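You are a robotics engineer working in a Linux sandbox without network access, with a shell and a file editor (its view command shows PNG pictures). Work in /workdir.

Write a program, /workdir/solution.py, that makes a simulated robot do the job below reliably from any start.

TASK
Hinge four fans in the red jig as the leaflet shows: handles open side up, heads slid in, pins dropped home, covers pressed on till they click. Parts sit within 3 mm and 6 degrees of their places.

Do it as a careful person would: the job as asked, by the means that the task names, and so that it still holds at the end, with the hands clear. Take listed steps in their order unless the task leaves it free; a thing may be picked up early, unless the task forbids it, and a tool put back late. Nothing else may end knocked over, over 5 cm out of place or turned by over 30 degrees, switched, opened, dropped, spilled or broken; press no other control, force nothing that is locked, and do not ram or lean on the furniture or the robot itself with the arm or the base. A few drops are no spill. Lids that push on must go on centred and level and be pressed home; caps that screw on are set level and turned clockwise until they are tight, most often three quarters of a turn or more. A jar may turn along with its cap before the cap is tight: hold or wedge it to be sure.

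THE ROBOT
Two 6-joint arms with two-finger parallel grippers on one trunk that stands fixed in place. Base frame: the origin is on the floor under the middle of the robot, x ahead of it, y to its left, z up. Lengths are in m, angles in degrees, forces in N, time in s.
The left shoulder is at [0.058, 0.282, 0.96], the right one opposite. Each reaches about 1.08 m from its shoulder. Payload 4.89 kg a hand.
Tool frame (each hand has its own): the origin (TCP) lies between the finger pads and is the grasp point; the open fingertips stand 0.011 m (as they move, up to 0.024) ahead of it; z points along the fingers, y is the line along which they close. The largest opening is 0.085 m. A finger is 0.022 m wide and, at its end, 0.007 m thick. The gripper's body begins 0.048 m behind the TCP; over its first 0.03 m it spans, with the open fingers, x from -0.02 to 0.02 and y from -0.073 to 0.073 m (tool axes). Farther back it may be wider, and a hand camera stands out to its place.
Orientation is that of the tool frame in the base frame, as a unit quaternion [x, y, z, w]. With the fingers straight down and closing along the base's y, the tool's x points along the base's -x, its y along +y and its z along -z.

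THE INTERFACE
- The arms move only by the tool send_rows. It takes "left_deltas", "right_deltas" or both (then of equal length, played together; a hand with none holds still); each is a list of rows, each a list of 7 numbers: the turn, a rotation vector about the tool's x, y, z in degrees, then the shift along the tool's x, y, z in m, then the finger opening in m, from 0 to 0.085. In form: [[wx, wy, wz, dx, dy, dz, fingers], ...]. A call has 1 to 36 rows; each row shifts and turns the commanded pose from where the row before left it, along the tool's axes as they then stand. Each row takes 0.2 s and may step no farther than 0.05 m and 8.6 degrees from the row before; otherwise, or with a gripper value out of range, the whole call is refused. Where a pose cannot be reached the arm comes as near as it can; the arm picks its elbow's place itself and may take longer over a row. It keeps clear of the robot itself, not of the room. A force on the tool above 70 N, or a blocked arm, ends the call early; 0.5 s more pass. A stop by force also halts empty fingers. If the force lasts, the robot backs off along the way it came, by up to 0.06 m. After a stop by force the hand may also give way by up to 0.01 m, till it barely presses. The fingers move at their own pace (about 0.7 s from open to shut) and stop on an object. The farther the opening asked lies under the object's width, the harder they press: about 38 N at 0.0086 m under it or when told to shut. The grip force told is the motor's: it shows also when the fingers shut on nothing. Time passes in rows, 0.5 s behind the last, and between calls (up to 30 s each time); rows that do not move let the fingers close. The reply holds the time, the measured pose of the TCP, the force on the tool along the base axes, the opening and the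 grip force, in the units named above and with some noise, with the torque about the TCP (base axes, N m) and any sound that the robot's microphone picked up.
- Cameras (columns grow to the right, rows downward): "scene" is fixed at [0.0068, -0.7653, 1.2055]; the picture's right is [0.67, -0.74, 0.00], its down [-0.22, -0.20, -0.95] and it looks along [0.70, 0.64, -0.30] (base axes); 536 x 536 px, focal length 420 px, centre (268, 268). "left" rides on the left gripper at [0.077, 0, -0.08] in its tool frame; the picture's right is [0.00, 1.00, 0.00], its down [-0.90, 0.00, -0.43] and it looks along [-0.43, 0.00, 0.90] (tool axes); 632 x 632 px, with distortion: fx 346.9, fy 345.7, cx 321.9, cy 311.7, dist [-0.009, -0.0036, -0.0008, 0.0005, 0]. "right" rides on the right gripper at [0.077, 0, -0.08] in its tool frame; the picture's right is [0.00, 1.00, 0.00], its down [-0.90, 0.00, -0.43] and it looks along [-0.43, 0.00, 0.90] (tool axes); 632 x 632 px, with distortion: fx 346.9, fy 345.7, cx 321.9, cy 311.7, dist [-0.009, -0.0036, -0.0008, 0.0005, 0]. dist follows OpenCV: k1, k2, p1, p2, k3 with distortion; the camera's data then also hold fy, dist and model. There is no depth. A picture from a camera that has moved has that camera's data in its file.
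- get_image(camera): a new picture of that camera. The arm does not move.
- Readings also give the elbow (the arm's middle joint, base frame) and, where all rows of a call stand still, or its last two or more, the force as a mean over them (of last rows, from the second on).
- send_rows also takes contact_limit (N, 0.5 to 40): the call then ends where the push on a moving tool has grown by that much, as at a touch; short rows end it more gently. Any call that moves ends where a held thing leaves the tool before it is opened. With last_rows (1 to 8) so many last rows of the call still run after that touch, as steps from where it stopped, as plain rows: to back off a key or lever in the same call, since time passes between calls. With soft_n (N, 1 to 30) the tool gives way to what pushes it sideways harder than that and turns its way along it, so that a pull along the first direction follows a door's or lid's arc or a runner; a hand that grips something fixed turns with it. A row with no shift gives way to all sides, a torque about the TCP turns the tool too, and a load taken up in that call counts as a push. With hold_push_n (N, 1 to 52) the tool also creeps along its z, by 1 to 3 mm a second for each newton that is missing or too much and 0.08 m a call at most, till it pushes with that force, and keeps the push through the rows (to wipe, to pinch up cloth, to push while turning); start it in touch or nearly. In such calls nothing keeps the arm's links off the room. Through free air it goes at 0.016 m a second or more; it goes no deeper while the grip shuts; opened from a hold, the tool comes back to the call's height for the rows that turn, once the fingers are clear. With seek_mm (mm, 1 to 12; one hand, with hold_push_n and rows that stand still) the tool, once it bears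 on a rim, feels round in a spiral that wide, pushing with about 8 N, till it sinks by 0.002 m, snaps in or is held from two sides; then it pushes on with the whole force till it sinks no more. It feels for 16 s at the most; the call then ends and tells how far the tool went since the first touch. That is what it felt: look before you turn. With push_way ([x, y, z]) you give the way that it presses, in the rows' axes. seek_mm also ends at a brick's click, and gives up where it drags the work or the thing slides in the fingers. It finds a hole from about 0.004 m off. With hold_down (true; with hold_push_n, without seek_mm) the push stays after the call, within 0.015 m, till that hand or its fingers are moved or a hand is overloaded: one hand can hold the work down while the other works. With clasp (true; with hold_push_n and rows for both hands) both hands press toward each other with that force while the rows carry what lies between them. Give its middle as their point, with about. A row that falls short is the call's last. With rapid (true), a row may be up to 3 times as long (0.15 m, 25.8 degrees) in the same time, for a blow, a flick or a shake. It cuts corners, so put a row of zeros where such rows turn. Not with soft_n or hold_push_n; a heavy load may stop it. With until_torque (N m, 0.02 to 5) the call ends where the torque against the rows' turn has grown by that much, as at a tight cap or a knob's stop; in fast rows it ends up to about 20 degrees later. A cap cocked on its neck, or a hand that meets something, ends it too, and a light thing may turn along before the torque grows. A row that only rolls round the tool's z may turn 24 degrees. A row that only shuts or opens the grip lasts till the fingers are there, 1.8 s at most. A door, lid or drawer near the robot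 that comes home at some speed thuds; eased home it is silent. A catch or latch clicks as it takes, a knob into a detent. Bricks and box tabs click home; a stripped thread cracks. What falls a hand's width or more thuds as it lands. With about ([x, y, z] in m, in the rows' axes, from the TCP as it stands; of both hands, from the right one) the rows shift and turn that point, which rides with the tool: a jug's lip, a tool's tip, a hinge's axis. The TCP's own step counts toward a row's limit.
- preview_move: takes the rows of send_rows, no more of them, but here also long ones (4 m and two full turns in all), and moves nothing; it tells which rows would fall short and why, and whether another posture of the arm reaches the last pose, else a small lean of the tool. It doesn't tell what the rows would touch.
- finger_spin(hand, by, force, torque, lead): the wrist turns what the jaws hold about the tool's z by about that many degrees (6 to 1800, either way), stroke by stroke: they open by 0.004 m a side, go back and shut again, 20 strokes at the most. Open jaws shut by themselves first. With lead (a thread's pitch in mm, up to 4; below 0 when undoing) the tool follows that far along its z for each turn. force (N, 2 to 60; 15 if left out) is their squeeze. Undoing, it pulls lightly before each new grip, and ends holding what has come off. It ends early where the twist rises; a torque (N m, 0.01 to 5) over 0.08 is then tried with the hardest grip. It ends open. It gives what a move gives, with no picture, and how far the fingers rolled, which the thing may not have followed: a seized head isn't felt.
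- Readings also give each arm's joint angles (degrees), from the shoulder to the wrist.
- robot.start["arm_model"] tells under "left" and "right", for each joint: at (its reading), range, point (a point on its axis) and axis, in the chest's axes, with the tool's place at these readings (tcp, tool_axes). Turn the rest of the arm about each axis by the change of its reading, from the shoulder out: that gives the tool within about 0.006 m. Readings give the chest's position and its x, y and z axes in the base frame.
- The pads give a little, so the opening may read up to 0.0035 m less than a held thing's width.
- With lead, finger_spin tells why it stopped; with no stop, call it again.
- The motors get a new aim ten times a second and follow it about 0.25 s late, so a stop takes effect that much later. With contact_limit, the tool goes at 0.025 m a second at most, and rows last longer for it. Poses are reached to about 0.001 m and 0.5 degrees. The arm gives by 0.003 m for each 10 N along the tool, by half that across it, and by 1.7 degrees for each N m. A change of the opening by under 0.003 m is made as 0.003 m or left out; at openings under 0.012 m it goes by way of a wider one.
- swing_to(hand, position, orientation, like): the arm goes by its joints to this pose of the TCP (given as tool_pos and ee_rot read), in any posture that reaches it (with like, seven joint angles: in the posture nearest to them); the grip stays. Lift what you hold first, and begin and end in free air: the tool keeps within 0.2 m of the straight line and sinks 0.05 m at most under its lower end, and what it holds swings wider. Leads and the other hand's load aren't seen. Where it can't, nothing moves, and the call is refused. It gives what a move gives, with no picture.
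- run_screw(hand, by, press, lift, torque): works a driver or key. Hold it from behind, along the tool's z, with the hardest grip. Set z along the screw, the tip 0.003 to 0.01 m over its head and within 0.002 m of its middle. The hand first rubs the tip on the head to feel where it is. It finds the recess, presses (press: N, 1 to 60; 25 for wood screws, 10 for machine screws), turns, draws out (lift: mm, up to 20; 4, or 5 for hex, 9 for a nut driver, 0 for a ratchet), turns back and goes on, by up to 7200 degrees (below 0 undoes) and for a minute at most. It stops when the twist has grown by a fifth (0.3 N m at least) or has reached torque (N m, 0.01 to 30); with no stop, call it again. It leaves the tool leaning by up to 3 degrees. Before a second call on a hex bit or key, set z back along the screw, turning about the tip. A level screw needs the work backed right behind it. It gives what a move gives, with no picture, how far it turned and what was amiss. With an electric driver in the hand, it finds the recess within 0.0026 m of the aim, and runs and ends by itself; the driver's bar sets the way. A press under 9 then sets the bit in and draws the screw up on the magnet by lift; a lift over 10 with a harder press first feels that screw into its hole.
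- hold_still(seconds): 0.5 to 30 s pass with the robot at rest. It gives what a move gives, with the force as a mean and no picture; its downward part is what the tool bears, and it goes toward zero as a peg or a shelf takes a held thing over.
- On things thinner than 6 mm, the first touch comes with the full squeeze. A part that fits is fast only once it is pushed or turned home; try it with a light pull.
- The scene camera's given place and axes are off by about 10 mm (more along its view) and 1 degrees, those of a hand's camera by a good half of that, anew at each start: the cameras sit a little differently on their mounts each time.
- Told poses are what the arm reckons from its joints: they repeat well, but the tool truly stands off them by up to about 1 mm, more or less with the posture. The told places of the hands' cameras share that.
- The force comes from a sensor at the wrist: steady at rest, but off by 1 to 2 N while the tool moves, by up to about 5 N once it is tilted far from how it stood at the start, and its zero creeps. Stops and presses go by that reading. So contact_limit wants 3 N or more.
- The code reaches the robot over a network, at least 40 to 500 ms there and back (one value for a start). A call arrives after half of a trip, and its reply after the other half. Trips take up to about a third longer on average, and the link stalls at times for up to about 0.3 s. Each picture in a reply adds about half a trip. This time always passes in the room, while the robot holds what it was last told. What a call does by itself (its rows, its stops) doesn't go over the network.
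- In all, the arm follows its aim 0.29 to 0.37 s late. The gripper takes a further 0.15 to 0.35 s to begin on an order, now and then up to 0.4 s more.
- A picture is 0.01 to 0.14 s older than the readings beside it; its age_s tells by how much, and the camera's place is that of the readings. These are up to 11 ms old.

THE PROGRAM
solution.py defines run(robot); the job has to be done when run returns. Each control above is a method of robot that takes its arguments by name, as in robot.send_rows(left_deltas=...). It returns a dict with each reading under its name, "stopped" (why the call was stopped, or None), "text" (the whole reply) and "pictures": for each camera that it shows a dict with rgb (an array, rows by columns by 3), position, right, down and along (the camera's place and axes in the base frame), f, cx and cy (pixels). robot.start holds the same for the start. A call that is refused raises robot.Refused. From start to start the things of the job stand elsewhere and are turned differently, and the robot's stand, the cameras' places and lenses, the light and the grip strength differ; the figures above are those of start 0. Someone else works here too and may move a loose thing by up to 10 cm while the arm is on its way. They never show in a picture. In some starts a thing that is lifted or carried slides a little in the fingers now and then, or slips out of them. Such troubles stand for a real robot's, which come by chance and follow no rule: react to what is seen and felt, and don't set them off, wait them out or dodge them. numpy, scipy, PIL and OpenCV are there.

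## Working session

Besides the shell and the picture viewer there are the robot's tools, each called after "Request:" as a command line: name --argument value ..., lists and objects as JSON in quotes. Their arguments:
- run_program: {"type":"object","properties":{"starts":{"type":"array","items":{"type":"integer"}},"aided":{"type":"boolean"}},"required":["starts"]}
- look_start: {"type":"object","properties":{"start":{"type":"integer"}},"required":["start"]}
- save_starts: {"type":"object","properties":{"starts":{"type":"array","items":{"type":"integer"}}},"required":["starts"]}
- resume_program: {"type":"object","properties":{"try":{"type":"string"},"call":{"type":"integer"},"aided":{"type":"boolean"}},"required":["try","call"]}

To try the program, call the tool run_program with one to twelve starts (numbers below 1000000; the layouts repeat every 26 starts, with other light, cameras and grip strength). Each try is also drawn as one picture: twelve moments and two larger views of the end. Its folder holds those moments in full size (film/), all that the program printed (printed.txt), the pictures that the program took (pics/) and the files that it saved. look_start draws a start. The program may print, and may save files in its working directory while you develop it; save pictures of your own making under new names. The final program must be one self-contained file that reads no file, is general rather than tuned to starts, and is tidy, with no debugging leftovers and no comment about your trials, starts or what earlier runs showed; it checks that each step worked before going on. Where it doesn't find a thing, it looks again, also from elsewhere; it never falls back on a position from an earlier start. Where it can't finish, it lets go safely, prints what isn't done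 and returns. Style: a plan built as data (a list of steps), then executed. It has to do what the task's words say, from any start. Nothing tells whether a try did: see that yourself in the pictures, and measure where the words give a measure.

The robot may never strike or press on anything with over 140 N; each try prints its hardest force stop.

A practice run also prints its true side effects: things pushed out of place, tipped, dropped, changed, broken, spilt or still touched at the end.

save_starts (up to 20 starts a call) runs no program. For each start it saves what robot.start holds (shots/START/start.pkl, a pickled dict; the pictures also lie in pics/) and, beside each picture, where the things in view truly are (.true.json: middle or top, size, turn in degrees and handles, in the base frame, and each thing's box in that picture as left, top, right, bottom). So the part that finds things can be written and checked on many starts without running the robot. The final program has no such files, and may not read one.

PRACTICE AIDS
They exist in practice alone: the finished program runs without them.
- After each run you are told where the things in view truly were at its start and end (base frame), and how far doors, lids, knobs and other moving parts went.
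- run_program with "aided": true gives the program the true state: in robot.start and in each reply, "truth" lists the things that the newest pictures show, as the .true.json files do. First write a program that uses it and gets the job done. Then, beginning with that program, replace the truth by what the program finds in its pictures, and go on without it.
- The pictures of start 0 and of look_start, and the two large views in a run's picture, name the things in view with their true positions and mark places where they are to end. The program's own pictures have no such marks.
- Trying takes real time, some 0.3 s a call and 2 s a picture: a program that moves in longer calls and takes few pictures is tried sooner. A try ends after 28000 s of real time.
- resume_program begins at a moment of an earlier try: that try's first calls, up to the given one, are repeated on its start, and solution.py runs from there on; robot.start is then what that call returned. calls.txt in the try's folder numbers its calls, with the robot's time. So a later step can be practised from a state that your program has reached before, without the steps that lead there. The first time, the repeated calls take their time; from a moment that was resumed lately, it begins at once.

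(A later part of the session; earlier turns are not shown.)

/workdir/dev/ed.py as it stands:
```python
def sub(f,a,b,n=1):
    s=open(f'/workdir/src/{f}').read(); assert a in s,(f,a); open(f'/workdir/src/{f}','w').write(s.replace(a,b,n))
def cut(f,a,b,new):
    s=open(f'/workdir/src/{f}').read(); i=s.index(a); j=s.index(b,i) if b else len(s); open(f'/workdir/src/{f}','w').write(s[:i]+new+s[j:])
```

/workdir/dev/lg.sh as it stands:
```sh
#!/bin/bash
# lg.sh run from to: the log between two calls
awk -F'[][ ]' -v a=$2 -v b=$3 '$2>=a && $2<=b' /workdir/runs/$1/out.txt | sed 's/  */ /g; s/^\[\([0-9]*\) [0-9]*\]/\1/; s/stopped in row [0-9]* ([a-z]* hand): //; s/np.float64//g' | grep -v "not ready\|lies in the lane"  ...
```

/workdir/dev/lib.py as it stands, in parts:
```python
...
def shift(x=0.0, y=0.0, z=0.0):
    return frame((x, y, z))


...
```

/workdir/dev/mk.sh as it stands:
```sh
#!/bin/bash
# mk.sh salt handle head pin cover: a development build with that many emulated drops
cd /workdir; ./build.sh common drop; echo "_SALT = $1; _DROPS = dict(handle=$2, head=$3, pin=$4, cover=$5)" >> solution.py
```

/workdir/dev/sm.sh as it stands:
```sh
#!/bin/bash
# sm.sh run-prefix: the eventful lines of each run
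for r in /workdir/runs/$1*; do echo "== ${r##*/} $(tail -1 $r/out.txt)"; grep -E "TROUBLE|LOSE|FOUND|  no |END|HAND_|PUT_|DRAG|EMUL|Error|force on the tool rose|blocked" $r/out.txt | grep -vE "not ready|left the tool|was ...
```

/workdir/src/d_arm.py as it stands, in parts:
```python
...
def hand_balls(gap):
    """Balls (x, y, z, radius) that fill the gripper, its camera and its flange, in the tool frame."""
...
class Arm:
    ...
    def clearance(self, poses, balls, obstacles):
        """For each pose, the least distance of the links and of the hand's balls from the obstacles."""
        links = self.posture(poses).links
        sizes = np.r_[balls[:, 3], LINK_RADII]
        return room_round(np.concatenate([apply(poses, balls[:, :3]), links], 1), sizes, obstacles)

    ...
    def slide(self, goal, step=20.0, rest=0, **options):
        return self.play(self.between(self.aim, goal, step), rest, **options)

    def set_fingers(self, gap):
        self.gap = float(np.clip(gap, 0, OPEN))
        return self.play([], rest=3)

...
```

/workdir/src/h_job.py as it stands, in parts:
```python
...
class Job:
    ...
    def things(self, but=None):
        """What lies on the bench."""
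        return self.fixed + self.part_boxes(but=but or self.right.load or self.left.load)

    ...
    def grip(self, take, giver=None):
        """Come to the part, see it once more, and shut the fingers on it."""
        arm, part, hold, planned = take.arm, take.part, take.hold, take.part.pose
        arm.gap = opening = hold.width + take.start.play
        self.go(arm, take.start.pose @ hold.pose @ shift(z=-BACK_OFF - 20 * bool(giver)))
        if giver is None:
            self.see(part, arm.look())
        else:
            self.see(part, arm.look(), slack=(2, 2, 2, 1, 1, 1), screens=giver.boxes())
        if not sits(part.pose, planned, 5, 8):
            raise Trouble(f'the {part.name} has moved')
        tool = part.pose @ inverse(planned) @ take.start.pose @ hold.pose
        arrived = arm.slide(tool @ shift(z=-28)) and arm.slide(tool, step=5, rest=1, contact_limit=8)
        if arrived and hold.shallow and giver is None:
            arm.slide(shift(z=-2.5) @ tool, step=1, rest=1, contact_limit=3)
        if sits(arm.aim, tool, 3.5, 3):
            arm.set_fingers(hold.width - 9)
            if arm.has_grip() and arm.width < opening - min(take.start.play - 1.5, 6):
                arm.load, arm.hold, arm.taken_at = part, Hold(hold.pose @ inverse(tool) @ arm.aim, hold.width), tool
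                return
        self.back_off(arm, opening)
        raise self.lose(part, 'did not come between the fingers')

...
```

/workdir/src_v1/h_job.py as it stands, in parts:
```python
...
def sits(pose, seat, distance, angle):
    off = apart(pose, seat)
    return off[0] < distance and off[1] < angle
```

Request:
run_program --starts '[2,14,15,22,23,25]'

```text
start 2: the program ran to its end; ended at 911 s after 396 calls; force stops 0; side effects: none; picture: runs/027_start2/film.png
truly, at the start (base frame, m): open fan handle middle [0.834, 0.192, 0.779], turned 82.0 degrees; loose fan head middle [0.797, -0.489, 0.792], turned 4.0 degrees; hinge pin middle [0.71, -0.187, 0.78], turned -91.0 degrees; open fan handle middle [0.907, 0.085, 0.779], turned 22.0 degrees; loose fan head middle [0.922, -0.48, 0.792], turned 4.0 degrees; hinge pin middle [0.709, -0.227, 0.78], turned -91.0 degrees; open fan handle middle [0.817, 0.009, 0.779], turned -179.0 degrees; loose fan head middle [0.804, -0.579, 0.792], turned 4.0 degrees; hinge pin middle [0.708, -0.267, 0.78], turned -91.0 degrees; open fan handle middle [1.037, 0.175, 0.779], turned -83.0 degrees; loose fan head middle [0.929, -0.569, 0.792], turned 4.0 degrees; hinge pin middle [0.707, -0.307, 0.78], turned -91.0 degrees; grey handle cover middle [0.746, 0.056, 0.774], turned 5.0 degrees; grey handle cover middle [0.741, 0.106, 0.774], turned 5.0 degrees; grey handle cover middle [0.737, 0.157, 0.774], turned 5.0 degrees; grey handle cover middle [0.732, 0.208, 0.774], turned 4.0 degrees
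truly, at the end (base frame, m): open fan handle middle [0.809, -0.175, 0.794], turned 0.0 degrees; loose fan head middle [0.886, -0.18, 0.794], turned 0.0 degrees; open fan handle middle [0.809, -0.265, 0.794], turned 0.0 degrees; loose fan head middle [0.886, -0.09, 0.794], turned 0.0 degrees; open fan handle middle [0.808, -0.355, 0.794], turned 0.0 degrees; loose fan head middle [0.886, -0.36, 0.794], turned 0.0 degrees; open fan handle middle [0.809, -0.086, 0.794], turned 0.0 degrees; loose fan head middle [0.886, -0.269, 0.794], turned 0.0 degrees; grey handle cover middle [0.808, -0.355, 0.814], turned 0.0 degrees; grey handle cover middle [0.809, -0.265, 0.814], turned 0.0 degrees; grey handle cover middle [0.809, -0.175, 0.814], turned 0.0 degrees; grey handle cover middle [0.809, -0.086, 0.814], turned 0.0 degrees; spray bottle middle [0.82, 0.4, 0.895], turned -90.0 degrees
truly, parts that move: kitchen scale tare button slides from 0 (shut) to 2 (open) mm: -0 at the start, -0 to -0 on the way, -0 at the end; spray bottle trigger turns from 0 (shut) to 20 (open) degrees: -0 at the start, -0 to -0 on the way, -0 at the end

start 14: the program ran to its end; ended at 862 s after 371 calls; force stops 0; side effects: none; picture: runs/027_start14/film.png
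truly, at the start (base frame, m): open fan handle middle [0.754, 0.353, 0.779], turned -29.0 degrees; loose fan head middle [0.804, -0.374, 0.792], turned -5.0 degrees; hinge pin middle [0.685, -0.068, 0.78], turned -91.0 degrees; open fan handle middle [0.898, 0.117, 0.779], turned -1.0 degrees; loose fan head middle [0.929, -0.385, 0.792], turned -5.0 degrees; hinge pin middle [0.684, -0.108, 0.78], turned -91.0 degrees; open fan handle middle [0.963, 0.192, 0.779], turned 179.0 degrees; loose fan head middle [0.797, -0.464, 0.792], turned -5.0 degrees; hinge pin middle [0.684, -0.148, 0.78], turned -91.0 degrees; open fan handle middle [1.052, 0.299, 0.779], turned -122.0 degrees; loose fan head middle [0.921, -0.475, 0.792], turned -5.0 degrees; hinge pin middle [0.683, -0.188, 0.78], turned -91.0 degrees; grey handle cover middle [0.755, 0.12, 0.774], turned 1.0 degrees; grey handle cover middle [0.754, 0.171, 0.774], turned 2.0 degrees; grey handle cover middle [0.753, 0.222, 0.774], turned 1.0 degrees; grey handle cover middle [0.752, 0.273, 0.774], turned 0.0 degrees
truly, at the end (base frame, m): open fan handle middle [0.809, -0.165, 0.794], turned 0.0 degrees; loose fan head middle [0.886, 0.01, 0.794], turned 0.0 degrees; open fan handle middle [0.809, -0.255, 0.794], turned -1.0 degrees; loose fan head middle [0.886, -0.08, 0.794], turned 0.0 degrees; open fan handle middle [0.809, -0.075, 0.794], turned 0.0 degrees; loose fan head middle [0.886, -0.17, 0.794], turned 0.0 degrees; open fan handle middle [0.809, 0.015, 0.794], turned 0.0 degrees; loose fan head middle [0.886, -0.26, 0.794], turned 0.0 degrees; grey handle cover middle [0.809, -0.255, 0.814], turned 0.0 degrees; grey handle cover middle [0.809, -0.165, 0.814], turned 0.0 degrees; grey handle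 cover middle [0.809, -0.075, 0.814], turned 0.0 degrees; grey handle cover middle [0.809, 0.015, 0.814], turned 0.0 degrees; spray bottle middle [0.82, 0.5, 0.895], turned -90.0 degrees
truly, parts that move: kitchen scale tare button slides from 0 (shut) to 2 (open) mm: -0 at the start, -0 to -0 on the way, -0 at the end; spray bottle trigger turns from 0 (shut) to 20 (open) degrees: -0 at the start, -0 to -0 on the way, -0 at the end

start 15: the program ran to its end; ended at 696 s after 341 calls; force stops 0; side effects: none; picture: runs/027_start15/film.png
truly, at the start (base frame, m): open fan handle middle [0.789, 0.201, 0.779], turned 94.0 degrees; loose fan head middle [0.772, -0.549, 0.792], turned -3.0 degrees; hinge pin middle [0.657, -0.281, 0.78], turned -93.0 degrees; open fan handle middle [0.817, 0.002, 0.779], turned 171.0 degrees; loose fan head middle [0.897, -0.555, 0.792], turned -3.0 degrees; hinge pin middle [0.655, -0.321, 0.78], turned -93.0 degrees; open fan handle middle [0.935, 0.092, 0.779], turned -77.0 degrees; loose fan head middle [0.768, -0.639, 0.792], turned -3.0 degrees; hinge pin middle [0.653, -0.361, 0.78], turned -93.0 degrees; open fan handle middle [0.828, 0.084, 0.779], turned -4.0 degrees; loose fan head middle [0.893, -0.645, 0.792], turned -3.0 degrees; hinge pin middle [0.652, -0.401, 0.78], turned -93.0 degrees; grey handle cover middle [0.674, -0.036, 0.774], turned -10.0 degrees; grey handle cover middle [0.682, 0.014, 0.774], turned -9.0 degrees; grey handle cover middle [0.69, 0.064, 0.774], turned -9.0 degrees; grey handle cover middle [0.699, 0.114, 0.774], turned -10.0 degrees
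truly, at the end (base frame, m): open fan handle middle [0.759, -0.225, 0.794], turned 0.0 degrees; loose fan head middle [0.836, -0.139, 0.794], turned 0.0 degrees; open fan handle middle [0.758, -0.405, 0.794], turned 0.0 degrees; loose fan head middle [0.836, -0.229, 0.794], turned -1.0 degrees; open fan handle middle [0.759, -0.135, 0.794], turned 0.0 degrees; loose fan head middle [0.836, -0.319, 0.794], turned 0.0 degrees; open fan handle middle [0.759, -0.315, 0.794], turned 0.0 degrees; loose fan head middle [0.836, -0.41, 0.794], turned 0.0 degrees; grey handle cover middle [0.758, -0.405, 0.814], turned 0.0 degrees; grey handle cover middle [0.759, -0.315, 0.814], turned 0.0 degrees; grey handle cover middle [0.759, -0.225, 0.814], turned 1.0 degrees; grey handle cover middle [0.759, -0.135, 0.814], turned 0.0 degrees; spray bottle middle [0.77, 0.35, 0.895], turned -90.0 degrees; pin block middle [0.654, -0.341, 0.769], turned -93.0 degrees
truly, parts that move: kitchen scale tare button slides from 0 (shut) to 2 (open) mm: -0 at the start, -0 to -0 on the way, -0 at the end; spray bottle trigger turns from 0 (shut) to 20 (open) degrees: -0 at the start, -0 to -0 on the way, -0 at the end

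start 22: the program ran to its end; ended at 845 s after 365 calls; force stops 0; side effects: none; picture: runs/027_start22/film.png
truly, at the start (base frame, m): open fan handle middle [0.924, 0.106, 0.779], turned -6.0 degrees; loose fan head middle [0.776, -0.396, 0.792], turned 0.0 degrees; hinge pin middle [0.686, -0.003, 0.78], turned -91.0 degrees; open fan handle middle [0.901, 0.175, 0.779], turned -4.0 degrees; loose fan head middle [0.901, -0.396, 0.792], turned 0.0 degrees; hinge pin middle [0.685, -0.043, 0.78], turned -91.0 degrees; open fan handle middle [0.747, 0.362, 0.779], turned 103.0 degrees; loose fan head middle [0.776, -0.486, 0.792], turned 0.0 degrees; hinge pin middle [0.685, -0.083, 0.78], turned -91.0 degrees; open fan handle middle [0.977, 0.277, 0.779], turned -92.0 degrees; loose fan head middle [0.901, -0.486, 0.792], turned 0.0 degrees; hinge pin middle [0.685, -0.123, 0.78], turned -91.0 degrees; grey handle cover middle [0.735, 0.109, 0.774], turned 0.0 degrees; grey handle cover middle [0.735, 0.16, 0.774], turned 0.0 degrees; grey handle cover middle [0.735, 0.211, 0.774], turned 0.0 degrees; grey handle cover middle [0.735, 0.262, 0.774], turned -1.0 degrees
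truly, at the end (base frame, m): open fan handle middle [0.809, -0.255, 0.794], turned 0.0 degrees; loose fan head middle [0.886, -0.08, 0.794], turned 0.0 degrees; open fan handle middle [0.809, -0.165, 0.794], turned 0.0 degrees; loose fan head middle [0.886, 0.01, 0.794], turned 0.0 degrees; open fan handle middle [0.808, -0.075, 0.794], turned 0.0 degrees; loose fan head middle [0.886, -0.26, 0.794], turned 0.0 degrees; open fan handle middle [0.809, 0.014, 0.794], turned 0.0 degrees; loose fan head middle [0.886, -0.17, 0.794], turned -1.0 degrees; grey handle cover middle [0.809, -0.255, 0.814], turned 0.0 degrees; grey handle cover middle [0.809, -0.165, 0.814], turned 0.0 degrees; grey handle cover middle [0.808, -0.075, 0.814], turned 1.0 degrees; grey handle cover middle [0.809, 0.014, 0.814], turned 0.0 degrees; spray bottle middle [0.82, 0.5, 0.895], turned -90.0 degrees
truly, parts that move: kitchen scale tare button slides from 0 (shut) to 2 (open) mm: -0 at the start, -0 to -0 on the way, -0 at the end; spray bottle trigger turns from 0 (shut) to 20 (open) degrees: -0 at the start, -0 to -0 on the way, -0 at the end

start 23: the program ran to its end; ended at 905 s after 385 calls; force stops 0; side effects: none; picture: runs/027_start23/film.png
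truly, at the start (base frame, m): open fan handle middle [0.865, 0.013, 0.779], turned -21.0 degrees; loose fan head middle [0.699, -0.488, 0.792], turned -7.0 degrees; hinge pin middle [0.632, -0.072, 0.78], turned -80.0 degrees; open fan handle middle [0.784, 0.196, 0.779], turned -102.0 degrees; loose fan head middle [0.823, -0.504, 0.792], turned -7.0 degrees; hinge pin middle [0.64, -0.111, 0.78], turned -80.0 degrees; open fan handle middle [0.904, 0.113, 0.779], turned 4.0 degrees; loose fan head middle [0.688, -0.578, 0.792], turned -7.0 degrees; hinge pin middle [0.647, -0.151, 0.78], turned -80.0 degrees; open fan handle middle [0.994, 0.243, 0.779], turned -73.0 degrees; loose fan head middle [0.812, -0.593, 0.792], turned -7.0 degrees; hinge pin middle [0.654, -0.19, 0.78], turned -80.0 degrees; grey handle cover middle [0.673, 0.039, 0.774], turned 2.0 degrees; grey handle cover middle [0.672, 0.09, 0.774], turned 2.0 degrees; grey handle cover middle [0.67, 0.141, 0.774], turned 2.0 degrees; grey handle cover middle [0.669, 0.192, 0.774], turned 1.0 degrees
truly, at the end (base frame, m): open fan handle middle [0.759, -0.355, 0.794], turned 0.0 degrees; loose fan head middle [0.836, -0.18, 0.794], turned 1.0 degrees; open fan handle middle [0.759, -0.265, 0.794], turned 0.0 degrees; loose fan head middle [0.836, -0.089, 0.794], turned 0.0 degrees; open fan handle middle [0.759, -0.175, 0.794], turned 0.0 degrees; loose fan head middle [0.836, -0.36, 0.794], turned 0.0 degrees; open fan handle middle [0.759, -0.085, 0.794], turned 0.0 degrees; loose fan head middle [0.836, -0.27, 0.794], turned 0.0 degrees; grey handle cover middle [0.759, -0.355, 0.814], turned 0.0 degrees; grey handle cover middle [0.759, -0.265, 0.814], turned 0.0 degrees; grey handle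 cover middle [0.759, -0.175, 0.814], turned 0.0 degrees; grey handle cover middle [0.759, -0.085, 0.814], turned 1.0 degrees; spray bottle middle [0.77, 0.4, 0.895], turned -90.0 degrees
truly, parts that move: spray bottle trigger turns from 0 (shut) to 20 (open) degrees: -0 at the start, -0 to -0 on the way, -0 at the end; kitchen scale tare button slides from 0 (shut) to 2 (open) mm: -0 at the start, -0 to -0 on the way, -0 at the end

start 25: the program ran to its end; ended at 1030 s after 463 calls; force stops 0; side effects: none; picture: runs/027_start25/film.png
truly, at the start (base frame, m): open fan handle middle [0.937, 0.298, 0.779], turned -68.0 degrees; loose fan head middle [0.707, -0.363, 0.792], turned -8.0 degrees; hinge pin middle [0.643, -0.075, 0.78], turned -88.0 degrees; open fan handle middle [0.839, 0.164, 0.779], turned 2.0 degrees; loose fan head middle [0.831, -0.381, 0.792], turned -8.0 degrees; hinge pin middle [0.645, -0.115, 0.78], turned -88.0 degrees; open fan handle middle [0.838, 0.21, 0.779], turned 2.0 degrees; loose fan head middle [0.695, -0.452, 0.792], turned -8.0 degrees; hinge pin middle [0.646, -0.155, 0.78], turned -88.0 degrees; open fan handle middle [0.825, 0.336, 0.779], turned 56.0 degrees; loose fan head middle [0.818, -0.47, 0.792], turned -8.0 degrees; hinge pin middle [0.648, -0.195, 0.78], turned -88.0 degrees; grey handle cover middle [0.684, 0.135, 0.774], turned -9.0 degrees; grey handle cover middle [0.692, 0.185, 0.774], turned -9.0 degrees; grey handle cover middle [0.7, 0.236, 0.774], turned -9.0 degrees; grey handle cover middle [0.708, 0.286, 0.774], turned -10.0 degrees
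truly, at the end (base frame, m): open fan handle middle [0.759, 0.014, 0.794], turned 0.0 degrees; loose fan head middle [0.836, -0.08, 0.794], turned 0.0 degrees; open fan handle middle [0.759, -0.256, 0.794], turned 0.0 degrees; loose fan head middle [0.836, 0.01, 0.794], turned 0.0 degrees; open fan handle middle [0.759, -0.165, 0.794], turned 0.0 degrees; loose fan head middle [0.836, -0.26, 0.794], turned 0.0 degrees; open fan handle middle [0.759, -0.076, 0.794], turned 0.0 degrees; loose fan head middle [0.836, -0.17, 0.794], turned 0.0 degrees; grey handle cover middle [0.759, -0.256, 0.814], turned 0.0 degrees; grey handle cover middle [0.759, -0.165, 0.814], turned 0.0 degrees; grey handle cover middle [0.759, -0.076, 0.814], turned 0.0 degrees; grey handle cover middle [0.759, 0.014, 0.814], turned 0.0 degrees; spray bottle middle [0.77, 0.5, 0.895], turned -90.0 degrees
truly, parts that move: spray bottle trigger turns from 0 (shut) to 20 (open) degrees: -0 at the start, -0 to -0 on the way, -0 at the end; kitchen scale tare button slides from 0 (shut) to 2 (open) mm: -0 at the start, -0 to -0 on the way, -0 at the end; carton flap turns from 0 (shut) to 150 (open) degrees: 100 at the start, 100 to 100 on the way, 100 at the end; fan head turns from 0 (shut) to 80 (open) degrees: -0 at the start, -0 to -0 on the way, -0 at the end
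```

```bash
cd /workdir; W=140 dev/sm.sh 027_; python3 - <<'E'
import cv2,glob,numpy as np
ims=[cv2.imread(sorted(glob.glob(r+'/film/*'))[-1]) for r in sorted(glob.glob('/workdir/runs/027_*'))]
print([i.shape for i in ims], sorted(glob.glob('/workdir/runs/027_start2/film/*'))[-3:])
E
```

```text
== 027_start14 [371 862] RESULT 32 of 32
91 END ('spot', (8.0)) [ 47. 260. 0. 0. 0. 60.]
117 END ('spot', (7.7)) [ 47. 260. 0. 0. 0. -120.]
== 027_start15 [341 696] RESULT 32 of 32
== 027_start2 [396 911] RESULT 32 of 32
56 LOSE handle None [ 8. 229. 0.3 0. -0. -179.3] is not where it was (0.1, 94)
68 FOUND handle v26-30 [ 8. 229. 15.] [ -71.8 214.2 -0.1 -0. -0.1 -178.5]
78 FOUND handle v31-35 [-72. 214. 15.] [ -71.7 214. -0.3 -0. -0. -178.5]
135 END ('spot', (7.6)) [ 20. 260. 0. 0. 0. 90.]
== 027_start22 [365 844] RESULT 32 of 32
110 END ('spot', (7.2)) [ 20. 260. 0. 0. 0. 90.]
== 027_start23 [385 905] RESULT 32 of 32
56 LOSE handle None [105.7 233.8 -0.2 -0. 0. -21. ] is not where it was (0.09, 119)
68 FOUND handle v26-30 [106. 234. 15.] [ 39.6 300.6 -0.4 -0. 0.1 -23. ]
78 FOUND handle v31-35 [ 40. 301. 15.] [ 39.6 300.5 0.1 0. 0. -23. ]
137 END ('spot', (7.5)) [ 47. 233. 0. 0. 0. 180.]
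== 027_start25 [463 1030] RESULT 32 of 32
121 FOUND handle v38-42 [179. 418. 15.] [192.8 423.9 10.1 -89.7 -0.1 -68.6]
129 END ('meeting', (17.4)) [-20.8 233.9 151.1 -44.7 -6.2 177. ]
129 HAND_OVER
214 FOUND head v64-68 [ 122. -174. 15.] [ 123.1 -188.9 39.4 -52.6 -0.4 0.1]
296 FOUND pin v83-87 [34. -2. 15.] [ 13.8 4.1 9.5 0. -87.2 -170.8]
304 END ('spot', (17.2)) [-115. 98. 3.5 -0. -87. 60. ]
331 FOUND pin v92-96 [-107. 111. 15.] [-115.2 96.1 2.9 0. -87.7 60. ]
[(400, 640, 3), (400, 640, 3), (400, 640, 3), (400, 640, 3), (400, 640, 3), (400, 640, 3)] ['/workdir/runs/027_start2/film/09_564s.png', '/workdir/runs/027_start2/film/10_783s.png', '/workdir/runs/027_start2/film/11_911s.png']
```

View /workdir/runs/027_start25/film.png

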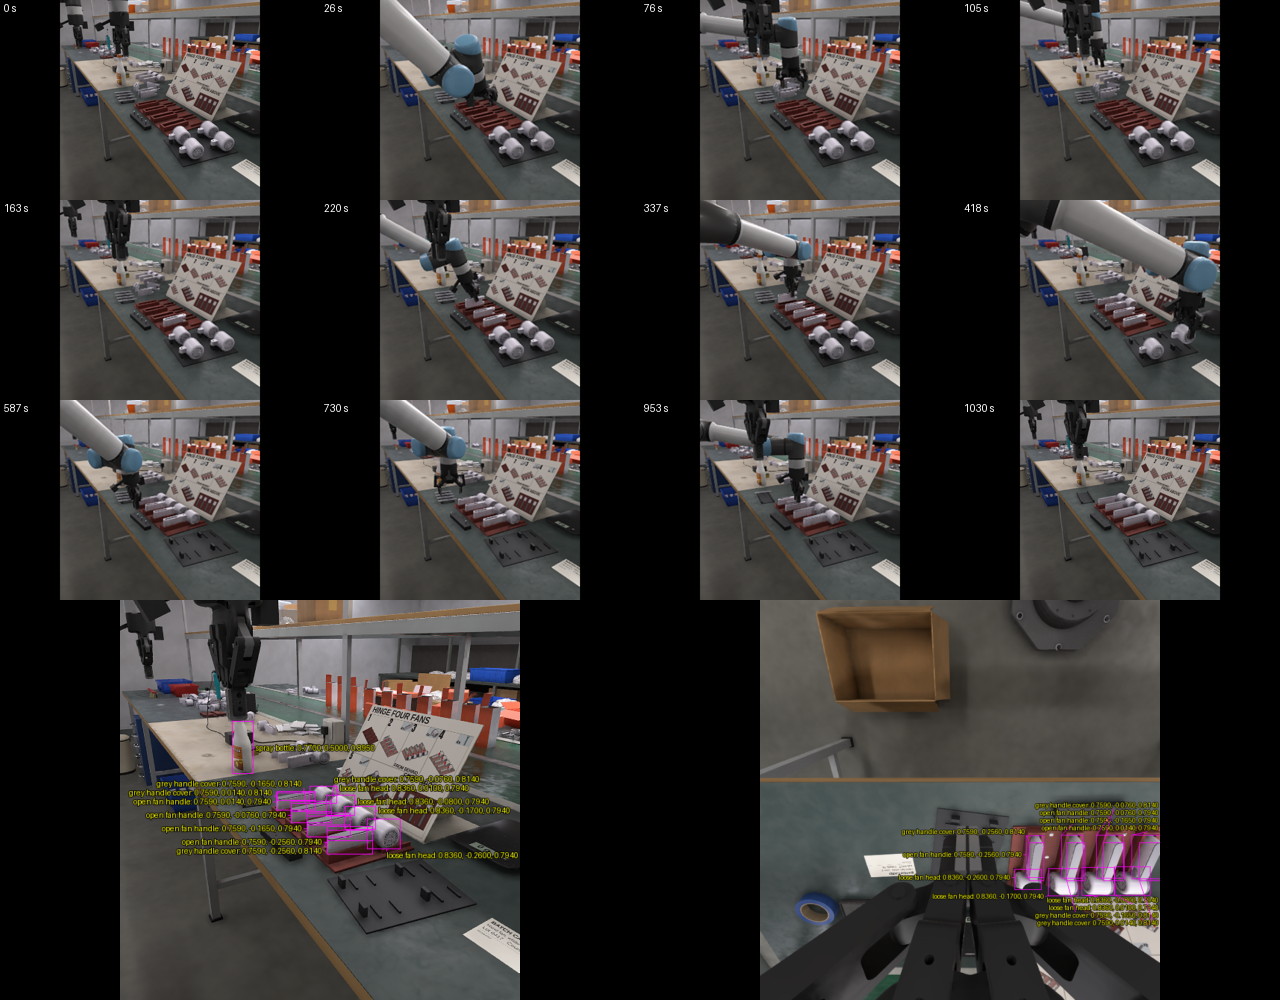

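```bash
cd /workdir; W=170 dev/lg.sh 027_start25 275 350
```

```text
276 see pin v81 [-112.9 -34.8 36.2 0.8 -0.2 0. ] d [-0.13 0.09 -0.07 0.68 -0.11 0. ] sc 0.68 140
281 load pin v82 d [-0.01 0.48 -0.52 -1.08 -0. 0.01] sc [0.75, 0.67] w 6.8
282 right STOP the held thing left the tool at [ 36.42 -2.41 100.67] F [-0.7 0.6 -0.3] w 0.0
282 TROUBLE the right arm was held up: the held thing left the tool; the commanded pose is now the measured one
283 LOSE pin None [34.3 -1.7 89.3 -0.2 0. -0.1] was let go (0.68, 140)
286 STEP mount pin -45.0
286 SEARCH pin [34.3 -1.7 89.3 -0.2 0. -0.1] from v 83
296 FOUND pin v83-87 [34. -2. 15.] [ 13.8 4.1 9.5 0. -87.2 -170.8]
296 grip pin right cost 20.3 at [ 13.8 4.1 9.5 0. -87.2 -170.8] start 0.0 10.0 hold 85 0.0 lean 8
298 see pin v88 [ 13.6 3.5 9.4 0. -87.1 -170.7] d [-0.12 0.57 -0.26 0.11 0.07 0.01] sc 0.9 50
301 right STOP touch at [-2.46 -5.35 31.37] F [-0.1 0.2 0.5] w 42.1
304 load pin v89 d [-0.32 -0.34 -0.74 1.16 0.46 0. ] sc [0.89, 0.92] w 32.4
304 END ('spot', (17.2)) [-115. 98. 3.5 -0. -87. 60. ]
306 load pin v90 d [-0.67 0.11 -0. -0.42 -0.55 0.01] sc [0.91, 0.94] w 32.4
307 ease left 0.99 [ 1.01 -0.16 -0.65] F [-0.5 -0.1 3.2]
310 grip pin right cost 9.7 at [-115. 98. 3.5 -0. -87. 60. ] start 0.0 10.0 hold 60 3.0 lean 49
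312 see pin v91 [-115.6 96.9 3.9 0. -86.8 60. ] d [ 0.31 -0.06 1.23 0.04 0.18 -0. ] sc 0.5 20
317 right STOP the held thing left the tool at [-119.24 89.66 53.92] F [ 1.9 -1.3 0.3] w 0.0
317 TROUBLE the pin did not come up with the hand
318 LOSE pin None [-115.3 96.9 33.2 -0.1 -86.8 60.1] was let go (0.5, 20)
321 STEP mount pin -45.0
321 SEARCH pin [-115.3 96.9 33.2 -0.1 -86.8 60.1] from v 92
331 FOUND pin v92-96 [-107. 111. 15.] [-115.2 96.1 2.9 0. -87.7 60. ]
331 grip pin right cost 10.8 at [-115.2 96.1 2.9 0. -87.7 60. ] start 0.0 10.0 hold 60 3.0 lean 50
333 see pin v97 [-114.9 97.5 3.5 -0. -87.4 60. ] d [ 0.72 0.41 -1.36 -0.03 0.31 -0. ] sc 0.5 20
336 right STOP touch at [-119.04 90.15 24.82] F [ 1.8 -0.6 2. ] w 17.3
339 load pin v98 d [ 0.5 0.19 0.02 -0.03 0. -0.24] sc [0.55, 0.55] w 6.8
342 load pin v99 d [ 0. 0. 0. 0. -0. 0.] sc [0.5, 0.45] w 6.8
342 see handle v99 [ -0.5 -44.5 14.7 -0.1 0. -0.1] d [ 0.16 0.18 0.12 -0.03 -0. 0.1 ] sc 0.97 70
343 ease left 0.17 [0.39 0.15 0.13] F [ 1.1 -0.2 1.8]
344 ease left 0.45 [-0.02 -0.18 0.45] F [1. 0. 1.2]
347 STEP press_home pin -45.0
349 right STOP touch at [ 45.26 -43.7 78.48] F [0.1 0.7 0.8] w 0.0
```

```bash
cd /workdir/dev; python3 - <<'E'
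from ed import *
cut('h_job.py','''        arrived = arm.slide(tool @ shift(z=-28))''','''            arm.set_fingers(hold.width - 9)''','''        untouched = arm.slide(tool @ shift(z=-28)) and arm.slide(tool, step=5, rest=1, contact_limit=8)
        if sits(arm.aim, tool, 3.5, 3):
            # For a thin part, the fingertips feel their way down to what it lies on.
            deeper = shift(z=-4.5) @ tool
            if untouched and hold.shallow and arm.clearance(deeper[None], hand_balls(opening), self.things(part))[0] < -1:
                arm.slide(deeper, step=1, rest=1, contact_limit=3)
''')
E
cd ..; dev/mk.sh 11 0 0 1 1
```

```text
2143 solution.py
```

Request:
run_program --starts '[9,10,11,12]'

```text
start 9: the program ran to its end; ended at 1718 s after 647 calls; force stops 0; side effects: none; picture: runs/028_start9/film.png
truly, at the start (base frame, m): open fan handle middle [0.888, -0.051, 0.779], turned 4.0 degrees; loose fan head middle [0.749, -0.517, 0.792], turned -3.0 degrees; hinge pin middle [0.69, -0.226, 0.78], turned -90.0 degrees; open fan handle middle [0.86, 0.011, 0.779], turned 5.0 degrees; loose fan head middle [0.874, -0.524, 0.792], turned -3.0 degrees; hinge pin middle [0.691, -0.266, 0.78], turned -90.0 degrees; open fan handle middle [0.893, 0.078, 0.779], turned -170.0 degrees; loose fan head middle [0.744, -0.607, 0.792], turned -3.0 degrees; hinge pin middle [0.691, -0.306, 0.78], turned -90.0 degrees; open fan handle middle [0.947, 0.19, 0.779], turned -58.0 degrees; loose fan head middle [0.869, -0.614, 0.792], turned -3.0 degrees; hinge pin middle [0.691, -0.346, 0.78], turned -90.0 degrees; grey handle cover middle [0.711, -0.024, 0.774], turned -4.0 degrees; grey handle cover middle [0.715, 0.027, 0.774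], turned -4.0 degrees; grey handle cover middle [0.718, 0.078, 0.774], turned -4.0 degrees; grey handle cover middle [0.722, 0.129, 0.774], turned -5.0 degrees
truly, at the end (base frame, m): open fan handle middle [0.808, -0.405, 0.794], turned 0.0 degrees; loose fan head middle [0.886, -0.229, 0.794], turned 0.0 degrees; hinge pin middle [0.856, -0.135, 0.797], turned -77.0 degrees; open fan handle middle [0.809, -0.316, 0.794], turned 0.0 degrees; loose fan head middle [0.886, -0.139, 0.794], turned 0.0 degrees; open fan handle middle [0.809, -0.225, 0.794], turned 0.0 degrees; loose fan head middle [0.885, -0.409, 0.794], turned 0.0 degrees; open fan handle middle [0.809, -0.135, 0.794], turned 0.0 degrees; loose fan head middle [0.886, -0.32, 0.794], turned 0.0 degrees; grey handle cover middle [0.809, -0.316, 0.814], turned 0.0 degrees; grey handle cover middle [0.809, -0.225, 0.814], turned 0.0 degrees; grey handle cover middle [0.809, -0.135, 0.814], turned 0.0 degrees; grey handle cover middle [0.722, 0.129, 0.774], turned -5.0 degrees; pin block middle [0.69, -0.285, 0.769], turned -90.0 degrees; spray bottle middle [0.82, 0.35, 0.895], turned -90.0 degrees
truly, parts that move: kitchen scale tare button slides from 0 (shut) to 2 (open) mm: -0 at the start, -0 to -0 on the way, -0 at the end; spray bottle trigger turns from 0 (shut) to 20 (open) degrees: -0 at the start, -0 to -0 on the way, -0 at the end
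Not done: mount Pin -135.0 - the pin did not come between the fingers
Not done: press_home Pin -135.0 - no pin lies in the lane
Not done: mount Cover -135.0 - the lane is not ready for it
Not done: press_home Cover -135.0 - the lane is not ready for it

start 10: the program ran to its end; ended at 1319 s after 566 calls; force stops 0; side effects: none; picture: runs/028_start10/film.png
truly, at the start (base frame, m): open fan handle middle [0.873, 0.058, 0.779], turned -10.0 degrees; loose fan head middle [0.811, -0.439, 0.792], turned 7.0 degrees; hinge pin middle [0.683, -0.139, 0.78], turned -82.0 degrees; open fan handle middle [0.919, 0.107, 0.779], turned 2.0 degrees; loose fan head middle [0.935, -0.424, 0.792], turned 7.0 degrees; hinge pin middle [0.688, -0.178, 0.78], turned -82.0 degrees; open fan handle middle [1.0, 0.179, 0.779], turned 35.0 degrees; loose fan head middle [0.822, -0.529, 0.792], turned 7.0 degrees; hinge pin middle [0.693, -0.218, 0.78], turned -82.0 degrees; open fan handle middle [0.877, 0.271, 0.779], turned 152.0 degrees; loose fan head middle [0.946, -0.514, 0.792], turned 7.0 degrees; hinge pin middle [0.699, -0.258, 0.78], turned -82.0 degrees; grey handle cover middle [0.73, 0.059, 0.774], turned 1.0 degrees; grey handle cover middle [0.729, 0.11, 0.774], turned 2.0 degrees; grey handle cover middle [0.728, 0.161, 0.774], turned 2.0 degrees; grey handle cover middle [0.727, 0.212, 0.774], turned 0.0 degrees
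truly, at the end (base frame, m): open fan handle middle [0.809, -0.305, 0.794], turned 0.0 degrees; loose fan head middle [0.886, -0.129, 0.794], turned 0.0 degrees; open fan handle middle [0.809, -0.215, 0.794], turned 0.0 degrees; loose fan head middle [0.886, -0.039, 0.794], turned 0.0 degrees; open fan handle middle [0.809, -0.125, 0.794], turned 0.0 degrees; loose fan head middle [0.886, -0.31, 0.794], turned 0.0 degrees; open fan handle middle [0.809, -0.035, 0.794], turned 0.0 degrees; loose fan head middle [0.886, -0.22, 0.794], turned 0.0 degrees; grey handle cover middle [0.809, -0.305, 0.814], turned 0.0 degrees; grey handle cover middle [0.809, -0.215, 0.814], turned 0.0 degrees; grey handle cover middle [0.809, -0.125, 0.814], turned 0.0 degrees; grey handle cover middle [0.809, -0.035, 0.814], turned 0.0 degrees; spray bottle middle [0.82, 0.45, 0.895], turned -90.0 degrees
truly, parts that move: kitchen scale tare button slides from 0 (shut) to 2 (open) mm: -0 at the start, -0 to -0 on the way, -0 at the end; spray bottle trigger turns from 0 (shut) to 20 (open) degrees: -0 at the start, -0 to -0 on the way, -0 at the end

start 11: the program ran to its end; ended at 1631 s after 621 calls; force stops 0; side effects: none; picture: runs/028_start11/film.png
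truly, at the start (base frame, m): open fan handle middle [0.906, 0.105, 0.779], turned 1.0 degrees; loose fan head middle [0.737, -0.364, 0.792], turned -12.0 degrees; hinge pin middle [0.705, -0.068, 0.78], turned -91.0 degrees; open fan handle middle [0.967, 0.192, 0.779], turned 19.0 degrees; loose fan head middle [0.859, -0.39, 0.792], turned -12.0 degrees; hinge pin middle [0.704, -0.108, 0.78], turned -91.0 degrees; open fan handle middle [1.025, 0.329, 0.779], turned -141.0 degrees; loose fan head middle [0.718, -0.452, 0.792], turned -12.0 degrees; hinge pin middle [0.704, -0.148, 0.78], turned -91.0 degrees; open fan handle middle [0.859, 0.315, 0.779], turned 126.0 degrees; loose fan head middle [0.84, -0.478, 0.792], turned -12.0 degrees; hinge pin middle [0.703, -0.188, 0.78], turned -91.0 degrees; grey handle cover middle [0.736, 0.102, 0.774], turned 2.0 degrees; grey handle cover middle [0.734, 0.153, 0.774], turned 3.0 degrees; grey handle cover middle [0.732, 0.204, 0.774], turned 3.0 degrees; grey handle cover middle [0.73, 0.255, 0.774], turned 1.0 degrees
truly, at the end (base frame, m): open fan handle middle [0.809, -0.255, 0.794], turned 0.0 degrees; loose fan head middle [0.888, -0.08, 0.794], turned 0.0 degrees; open fan handle middle [0.808, -0.166, 0.794], turned 0.0 degrees; loose fan head middle [0.887, 0.011, 0.794], turned 0.0 degrees; open fan handle middle [0.809, 0.015, 0.794], turned 0.0 degrees; loose fan head middle [0.886, -0.259, 0.794], turned 0.0 degrees; hinge pin middle [0.704, -0.148, 0.78], turned -91.0 degrees; open fan handle middle [0.809, -0.075, 0.794], turned 0.0 degrees; loose fan head middle [0.885, -0.17, 0.794], turned 0.0 degrees; grey handle cover middle [0.809, -0.255, 0.814], turned 0.0 degrees; grey handle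 cover middle [0.809, -0.075, 0.814], turned 0.0 degrees; grey handle cover middle [0.809, 0.015, 0.814], turned 0.0 degrees; grey handle cover middle [0.73, 0.255, 0.774], turned 1.0 degrees; spray bottle trigger middle [0.82, 0.536, 0.985], turned to -0.0 degrees (shut 0.0, open 20.0); spray bottle middle [0.82, 0.5, 0.895], turned -90.0 degrees
truly, parts that move: kitchen scale tare button slides from 0 (shut) to 2 (open) mm: -0 at the start, -0 to -0 on the way, -0 at the end; spray bottle trigger turns from 0 (shut) to 20 (open) degrees: -0 at the start, -0 to -0 on the way, -0 at the end
Not done: mount Pin -45.0 - the pin did not come between the fingers
Not done: press_home Pin -45.0 - no pin lies in the lane
Not done: mount Cover -45.0 - the lane is not ready for it
Not done: press_home Cover -45.0 - the lane is not ready for it

start 12: the program ran to its end; ended at 1464 s after 597 calls; force stops 0; side effects: none; picture: runs/028_start12/film.png
truly, at the start (base frame, m): open fan handle middle [0.858, 0.276, 0.779], turned -4.0 degrees; loose fan head middle [0.614, -0.421, 0.792], turned 0.0 degrees; hinge pin middle [0.59, -0.14, 0.78], turned -101.0 degrees; open fan handle middle [0.788, 0.093, 0.779], turned 2.0 degrees; loose fan head middle [0.739, -0.421, 0.792], turned 0.0 degrees; hinge pin middle [0.582, -0.179, 0.78], turned -101.0 degrees; open fan handle middle [0.652, 0.302, 0.779], turned -127.0 degrees; loose fan head middle [0.614, -0.511, 0.792], turned 0.0 degrees; hinge pin middle [0.575, -0.218, 0.78], turned -101.0 degrees; open fan handle middle [0.909, 0.194, 0.779], turned -39.0 degrees; loose fan head middle [0.739, -0.511, 0.792], turned 0.0 degrees; hinge pin middle [0.568, -0.258, 0.78], turned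 -101.0 degrees; grey handle cover middle [0.635, 0.059, 0.774], turned 0.0 degrees; grey handle cover middle [0.635, 0.11, 0.774], turned 0.0 degrees; grey handle cover middle [0.635, 0.161, 0.774], turned 0.0 degrees; grey handle cover middle [0.635, 0.212, 0.774], turned -1.0 degrees
truly, at the end (base frame, m): open fan handle middle [0.709, -0.035, 0.794], turned 0.0 degrees; loose fan head middle [0.786, -0.129, 0.794], turned -1.0 degrees; open fan handle middle [0.709, -0.305, 0.794], turned 0.0 degrees; loose fan head middle [0.786, -0.039, 0.794], turned 0.0 degrees; open fan handle middle [0.709, -0.215, 0.794], turned 0.0 degrees; loose fan head middle [0.786, -0.31, 0.794], turned 0.0 degrees; open fan handle middle [0.709, -0.125, 0.794], turned 0.0 degrees; loose fan head middle [0.786, -0.219, 0.794], turned 0.0 degrees; grey handle cover middle [0.709, -0.305, 0.814], turned -1.0 degrees; grey handle cover middle [0.709, -0.215, 0.814], turned 1.0 degrees; grey handle cover middle [0.709, -0.125, 0.814], turned 0.0 degrees; grey handle cover middle [0.709, -0.035, 0.814], turned 0.0 degrees; spray bottle trigger middle [0.72, 0.487, 0.985], turned to -0.0 degrees (shut 0.0, open 20.0); spray bottle middle [0.72, 0.45, 0.895], turned -90.0 degrees; head rest middle [0.678, -0.466, 0.772], turned -90.0 degrees; pin block middle [0.579, -0.199, 0.769], turned -101.0 degrees
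truly, parts that move: spray bottle trigger turns from 0 (shut) to 20 (open) degrees: -0 at the start, -0 to -0 on the way, -0 at the end; kitchen scale tare button slides from 0 (shut) to 2 (open) mm: -0 at the start, -0 to -0 on the way, -0 at the end; fan head turns from 0 (shut) to 80 (open) degrees: -0 at the start, -0 to -0 on the way, -0 at the end; carton flap turns from 0 (shut) to 150 (open) degrees: 100 at the start, 100 to 100 on the way, 100 at the end; carton flap turns from 0 (shut) to 150 (open) degrees: 100 at the start, 100 to 100 on the way, 100 at the end; fan head turns from 0 (shut) to 80 (open) degrees: -0 at the start, -0 to -0 on the way, -0 at the end; fan head turns from 0 (shut) to 80 (open) degrees: -0 at the start, -0 to -0 on the way, -0 at the end
```

```bash
cd /workdir; W=120 dev/sm.sh 028_ | grep -v "  no \| no pin\| no cover\|DROP"
```

```text
== 028_start10 [566 1319] RESULT 32 of 32
109 END ('spot', (7.4)) [ 20. 260. 0. 0. 0. 90.]
213 FOUND pin v61-65 [-125. 32. 15.] [-126.3 31.9 37.8 0. 0. 0. ]
255 FOUND pin v72-76 [-16. -0. 15.] [ -58.8 0.5 10. -0. -75.4 -179.9]
265 FOUND pin v77-81 [-74. 0. 15.] [ -58.1 1. 9.7 0. -75.7 -178.7]
272 END ('spot', (17.8)) [-115. 98. 3.5 0. -87. -60. ]
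321 FOUND pin v90-94 [-110. -87. 15.] [-110.6 -87.3 37.5 0. 0. 0. ]
363 FOUND pin v101-105 [ -26. -173. 15.] [ -76.9 -200.6 3.2 0. -87.4 103.5]
373 FOUND pin v106-110 [ -81. -185. 15.] [ -77.6 -200.7 3.5 0. -87.2 102. ]
421 FOUND cover v117-121 [-53. 229. 15.] [-72.9 228.2 16.9 1.9 -0.1 8.7]
472 FOUND cover v128-132 [-47. 260. 15.] [-68.6 273.7 16.8 2.4 0. 16. ]
519 FOUND cover v139-143 [ 0. 22. 15.] [-0.8 72.5 50.8 2.8 21.2 92.5]
== 028_start11 [621 1631] RESULT 28 of 32
109 END ('spot', (8.1)) [ 47. 260. 0. 0. 0. -150.]
217 FOUND pin v62-66 [-85. 121. 15.] [-85.8 72.4 32.7 0. 0. 0. ]
227 FOUND pin v67-71 [-86. 72. 15.] [-85.9 72.2 33. -0. 0. -0. ]
269 FOUND pin v78-82 [45. 44. 15.] [45. 45.1 53.9 -0. 0. -0. ]
298 FOUND pin v86-90 [ 38. -15. 15.] [ 24.9 1.1 9.2 0. -87.5 -179.1]
306 LOSE pin None [ 24.9 0.7 9.1 -0.1 -87.6 -179.1] did not come between the fingers (0.96, 24)
316 FOUND pin v92-96 [ 9. 1. 15.] [ 18.5 1.6 9. 0. -87.6 -179.7]
324 LOSE pin None [ 19. 1.2 9. 0.1 -87.6 -179.7] did not come between the fingers (1.0, 27)
334 FOUND pin v98-102 [ 3. 1. 15.] [ 12.9 1.8 9. 0. -87.6 -179.6]
342 LOSE pin None [ 12.7 1.5 9. -0. -87.6 -179.6] did not come between the fingers (0.93, 29)
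352 FOUND pin v104-108 [-3. 1. 15.] [ 4.8 1.6 8.6 -0. -87.9 179.9]
360 LOSE pin None [ 5.1 1.6 8.6 0. -87.9 179.8] did not come between the fingers (0.93, 28)
370 FOUND pin v110-114 [-11. 2. 15.] [ -2.7 1.4 9.2 0. -87.5 179.9]
378 LOSE pin None [ -2.1 1.2 9.2 -0.2 -87.6 179.8] did not come between the fingers (0.83, 29)
388 FOUND pin v116-120 [-18. 1. 15.] [ -8.8 1.4 9.6 0. -87.1 179.7]
396 LOSE pin None [ -8.4 0.9 9.5 -0.3 -87.4 179.7] did not come between the fingers (0.86, 29)
406 FOUND pin v122-126 [-24. 1. 15.] [-14.8 1.4 8.6 0. -87.9 179.3]
414 LOSE pin None [-14.6 1.3 8.5 -0.1 -88.1 179.3] did not come between the fingers (0.86, 28)
424 FOUND pin v128-132 [-31. 2. 15.] [-20.6 1.2 9.1 0. -87.5 179. ]
432 LOSE pin None [-20.5 1.2 9.1 -0.3 -87.7 178.9] did not come between the fingers (0.86, 28)
442 FOUND pin v134-138 [-37. 2. 15.] [-25.2 0.9 8.6 -0. -87.9 177.9]
450 LOSE pin None [-24.9 0.9 8.7 0.1 -87.9 177.9] did not come between the fingers (0.96, 28)
460 FOUND pin v140-144 [-41. 1. 15.] [-28.5 1.7 8.8 -0. -87.8 179.4]
467 LOSE pin None [-28.3 1.7 8.7 -0.4 -88.1 179.3] did not come between the fingers (0.79, 43)
477 FOUND pin v146-150 [-44. 2. 15.] [-33.2 1.5 9.5 0. -87.2 177.4]
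484 END ('spot', (17.9)) [-115. 98. 3.5 -0. -87. 60. ]
536 FOUND cover v160-164 [ -0. 146. 15.] [ 0.3 208.6 16.8 -2.7 14.5 90.3]
547 FOUND cover v165-169 [ 0. 208. 15.] [ 0.8 208.8 16.8 1.3 14.9 90.2]
== 028_start12 [597 1464] RESULT 32 of 32
202 FOUND pin v58-62 [-119. 30. 15.] [-118.5 29.3 37.5 0. 0. 0. ]
245 FOUND pin v69-73 [42. 30. 15.] [ 46.6 12.4 9.4 0. -87.3 -164.7]
245 DRAG plan ('right', ([36.8, 4.6, 37.5, 0. , 0. , 60. ]), ([-12., -9., 0.])) 1.3
249 LOSE pin None [ 34.7 3.3 9.4 0. -87.3 -164.7] had to be drawn into the open (0.78, 232)
259 FOUND pin v74-78 [19. -1. 15.] [ 35.4 5.3 8.7 0. -87.8 -164.8]
267 END ('spot', (17.2)) [-115. 125. 3.5 -0. -87. 60. ]
317 FOUND pin v88-92 [-85. -16. 15.] [ -70.7 -41.2 3.6 0. -87.1 -168.5]
325 END ('spot', (17.7)) [-115. 98. 3.5 0. -87. -60. ]
375 FOUND pin v102-106 [ -16. -172. 15.] [ -78.8 -172. 33. -1.5 -0.5 0. ]
385 FOUND pin v107-111 [ -79. -172. 15.] [ -78.8 -172.3 33.6 -0. 0. -0. ]
428 FOUND cover v118-122 [ 0. -159. 15.] [ -4.1 -105.9 42.5 16.2 36.5 116.3]
472 FOUND cover v129-133 [ -1. 190. 15.] [ -6.9 234.2 6.6 2.2 2.8 81.4]
523 FOUND cover v140-144 [-24. 264. 15.] [-61. 300.4 13.8 -6.1 -6.6 44.4]
574 FOUND cover v151-155 [ -1. 111. 15.] [ -2.9 163.5 41. 0.4 -43.5 -92.4]
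== 028_start9 [647 1718] RESULT 28 of 32
85 LOSE handle None [ 84.7 348.3 0. 0. -0. -170.2] is not where it was (0.03, 106)
97 FOUND handle v34-38 [ 85. 348. 15.] [ 81.9 255.2 -0.2 0.1 -0. -149.1]
107 FOUND handle v39-43 [ 82. 255. 15.] [ 81.9 255.2 -0. 0.1 0.1 -148.9]
229 FOUND pin v70-74 [-85. 172. 15.] [-85.9 154.4 6.8 -0. -81.2 -84.8]
232 TROUBLE the pin has moved
240 LOSE pin None [-85.3 161.2 5.8 0. -81.7 -82.8] did not come between the fingers (0.62, 56)
250 FOUND pin v77-81 [-83. 146. 15.] [-85.2 154.8 3.6 -0. -87.1 -88.4]
293 FOUND pin v88-92 [45. 44. 15.] [45.6 45.3 54.2 -0.1 0. -0. ]
321 FOUND pin v96-100 [-85. -17. 15.] [-91.8 -59.6 3.6 -0. -87.1 -55.9]
331 FOUND pin v101-105 [-83. -73. 15.] [-91.8 -59.2 2.6 -0. -87.9 -57.3]
339 END ('spot', (17.8)) [-115. 125. 3.5 0. -87. 0. ]
389 FOUND pin v115-119 [ 1. -172. 15.] [ -24.4 -175. 9.6 -0. -87.1 173.8]
397 LOSE pin None [ -24.1 -174.7 9.6 0.2 -87. 173.9] did not come between the fingers (0.54, 50)
407 FOUND pin v121-125 [ -40. -173. 15.] [ -24.8 -174.8 8.7 -0. -87.8 174. ]
415 LOSE pin None [ -24. -174.5 8.8 -0.1 -87.9 173.9] did not come between the fingers (0.54, 50)
425 FOUND pin v127-131 [ -40. -173. 15.] [ -24.3 -174.8 8.6 -0. -87.9 174.2]
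433 LOSE pin None [ -23.8 -174.8 8.5 -0.5 -88.2 174.2] did not come between the fingers (0.56, 50)
443 FOUND pin v133-137 [ -40. -173. 15.] [ -24.7 -175. 8.6 -0. -87.9 173.6]
451 LOSE pin None [ -24. -174.6 8.6 -0.1 -88. 173.6] did not come between the fingers (0.52, 50)
461 FOUND pin v139-143 [ -40. -173. 15.] [ -24.6 -174.9 9.1 0. -87.5 173.7]
469 LOSE pin None [ -24.1 -174.9 9.1 -0.1 -87.5 173.7] did not come between the fingers (0.5, 50)
479 FOUND pin v145-149 [ -40. -173. 15.] [ -24.8 -174.7 9. -0. -87.6 174.1]
487 LOSE pin None [ -24.1 -175.2 9. -0.1 -87.6 174.1] did not come between the fingers (0.46, 50)
497 FOUND pin v151-155 [ -40. -174. 15.] [ -24.6 -175.1 8.6 -0. -87.9 173.4]
505 LOSE pin None [ -23.8 -174.7 8.6 0.2 -87.8 173.4] did not come between the fingers (0.6, 50)
515 FOUND pin v157-161 [ -40. -173. 15.] [ -24.2 -174.8 9.6 0. -87.1 174.2]
523 LOSE pin None [ -24.4 -174.9 9.6 -0.4 -87.3 174.2] did not come between the fingers (0.52, 50)
533 FOUND pin v163-167 [ -40. -173. 15.] [ -24.7 -174.8 8.6 0. -87.9 174.2]
541 LOSE pin None [ -24. -174.7 8.6 -0.3 -88.1 174.2] did not come between the fingers (0.52, 50)
551 FOUND pin v169-173 [ -40. -173. 15.] [ -24.1 -175. 9.3 -0. -87.3 173.8]
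621 FOUND cover v184-188 [-29. 269. 15.] [-59.9 307.9 19.7 -0.7 0.3 -33. ]
```

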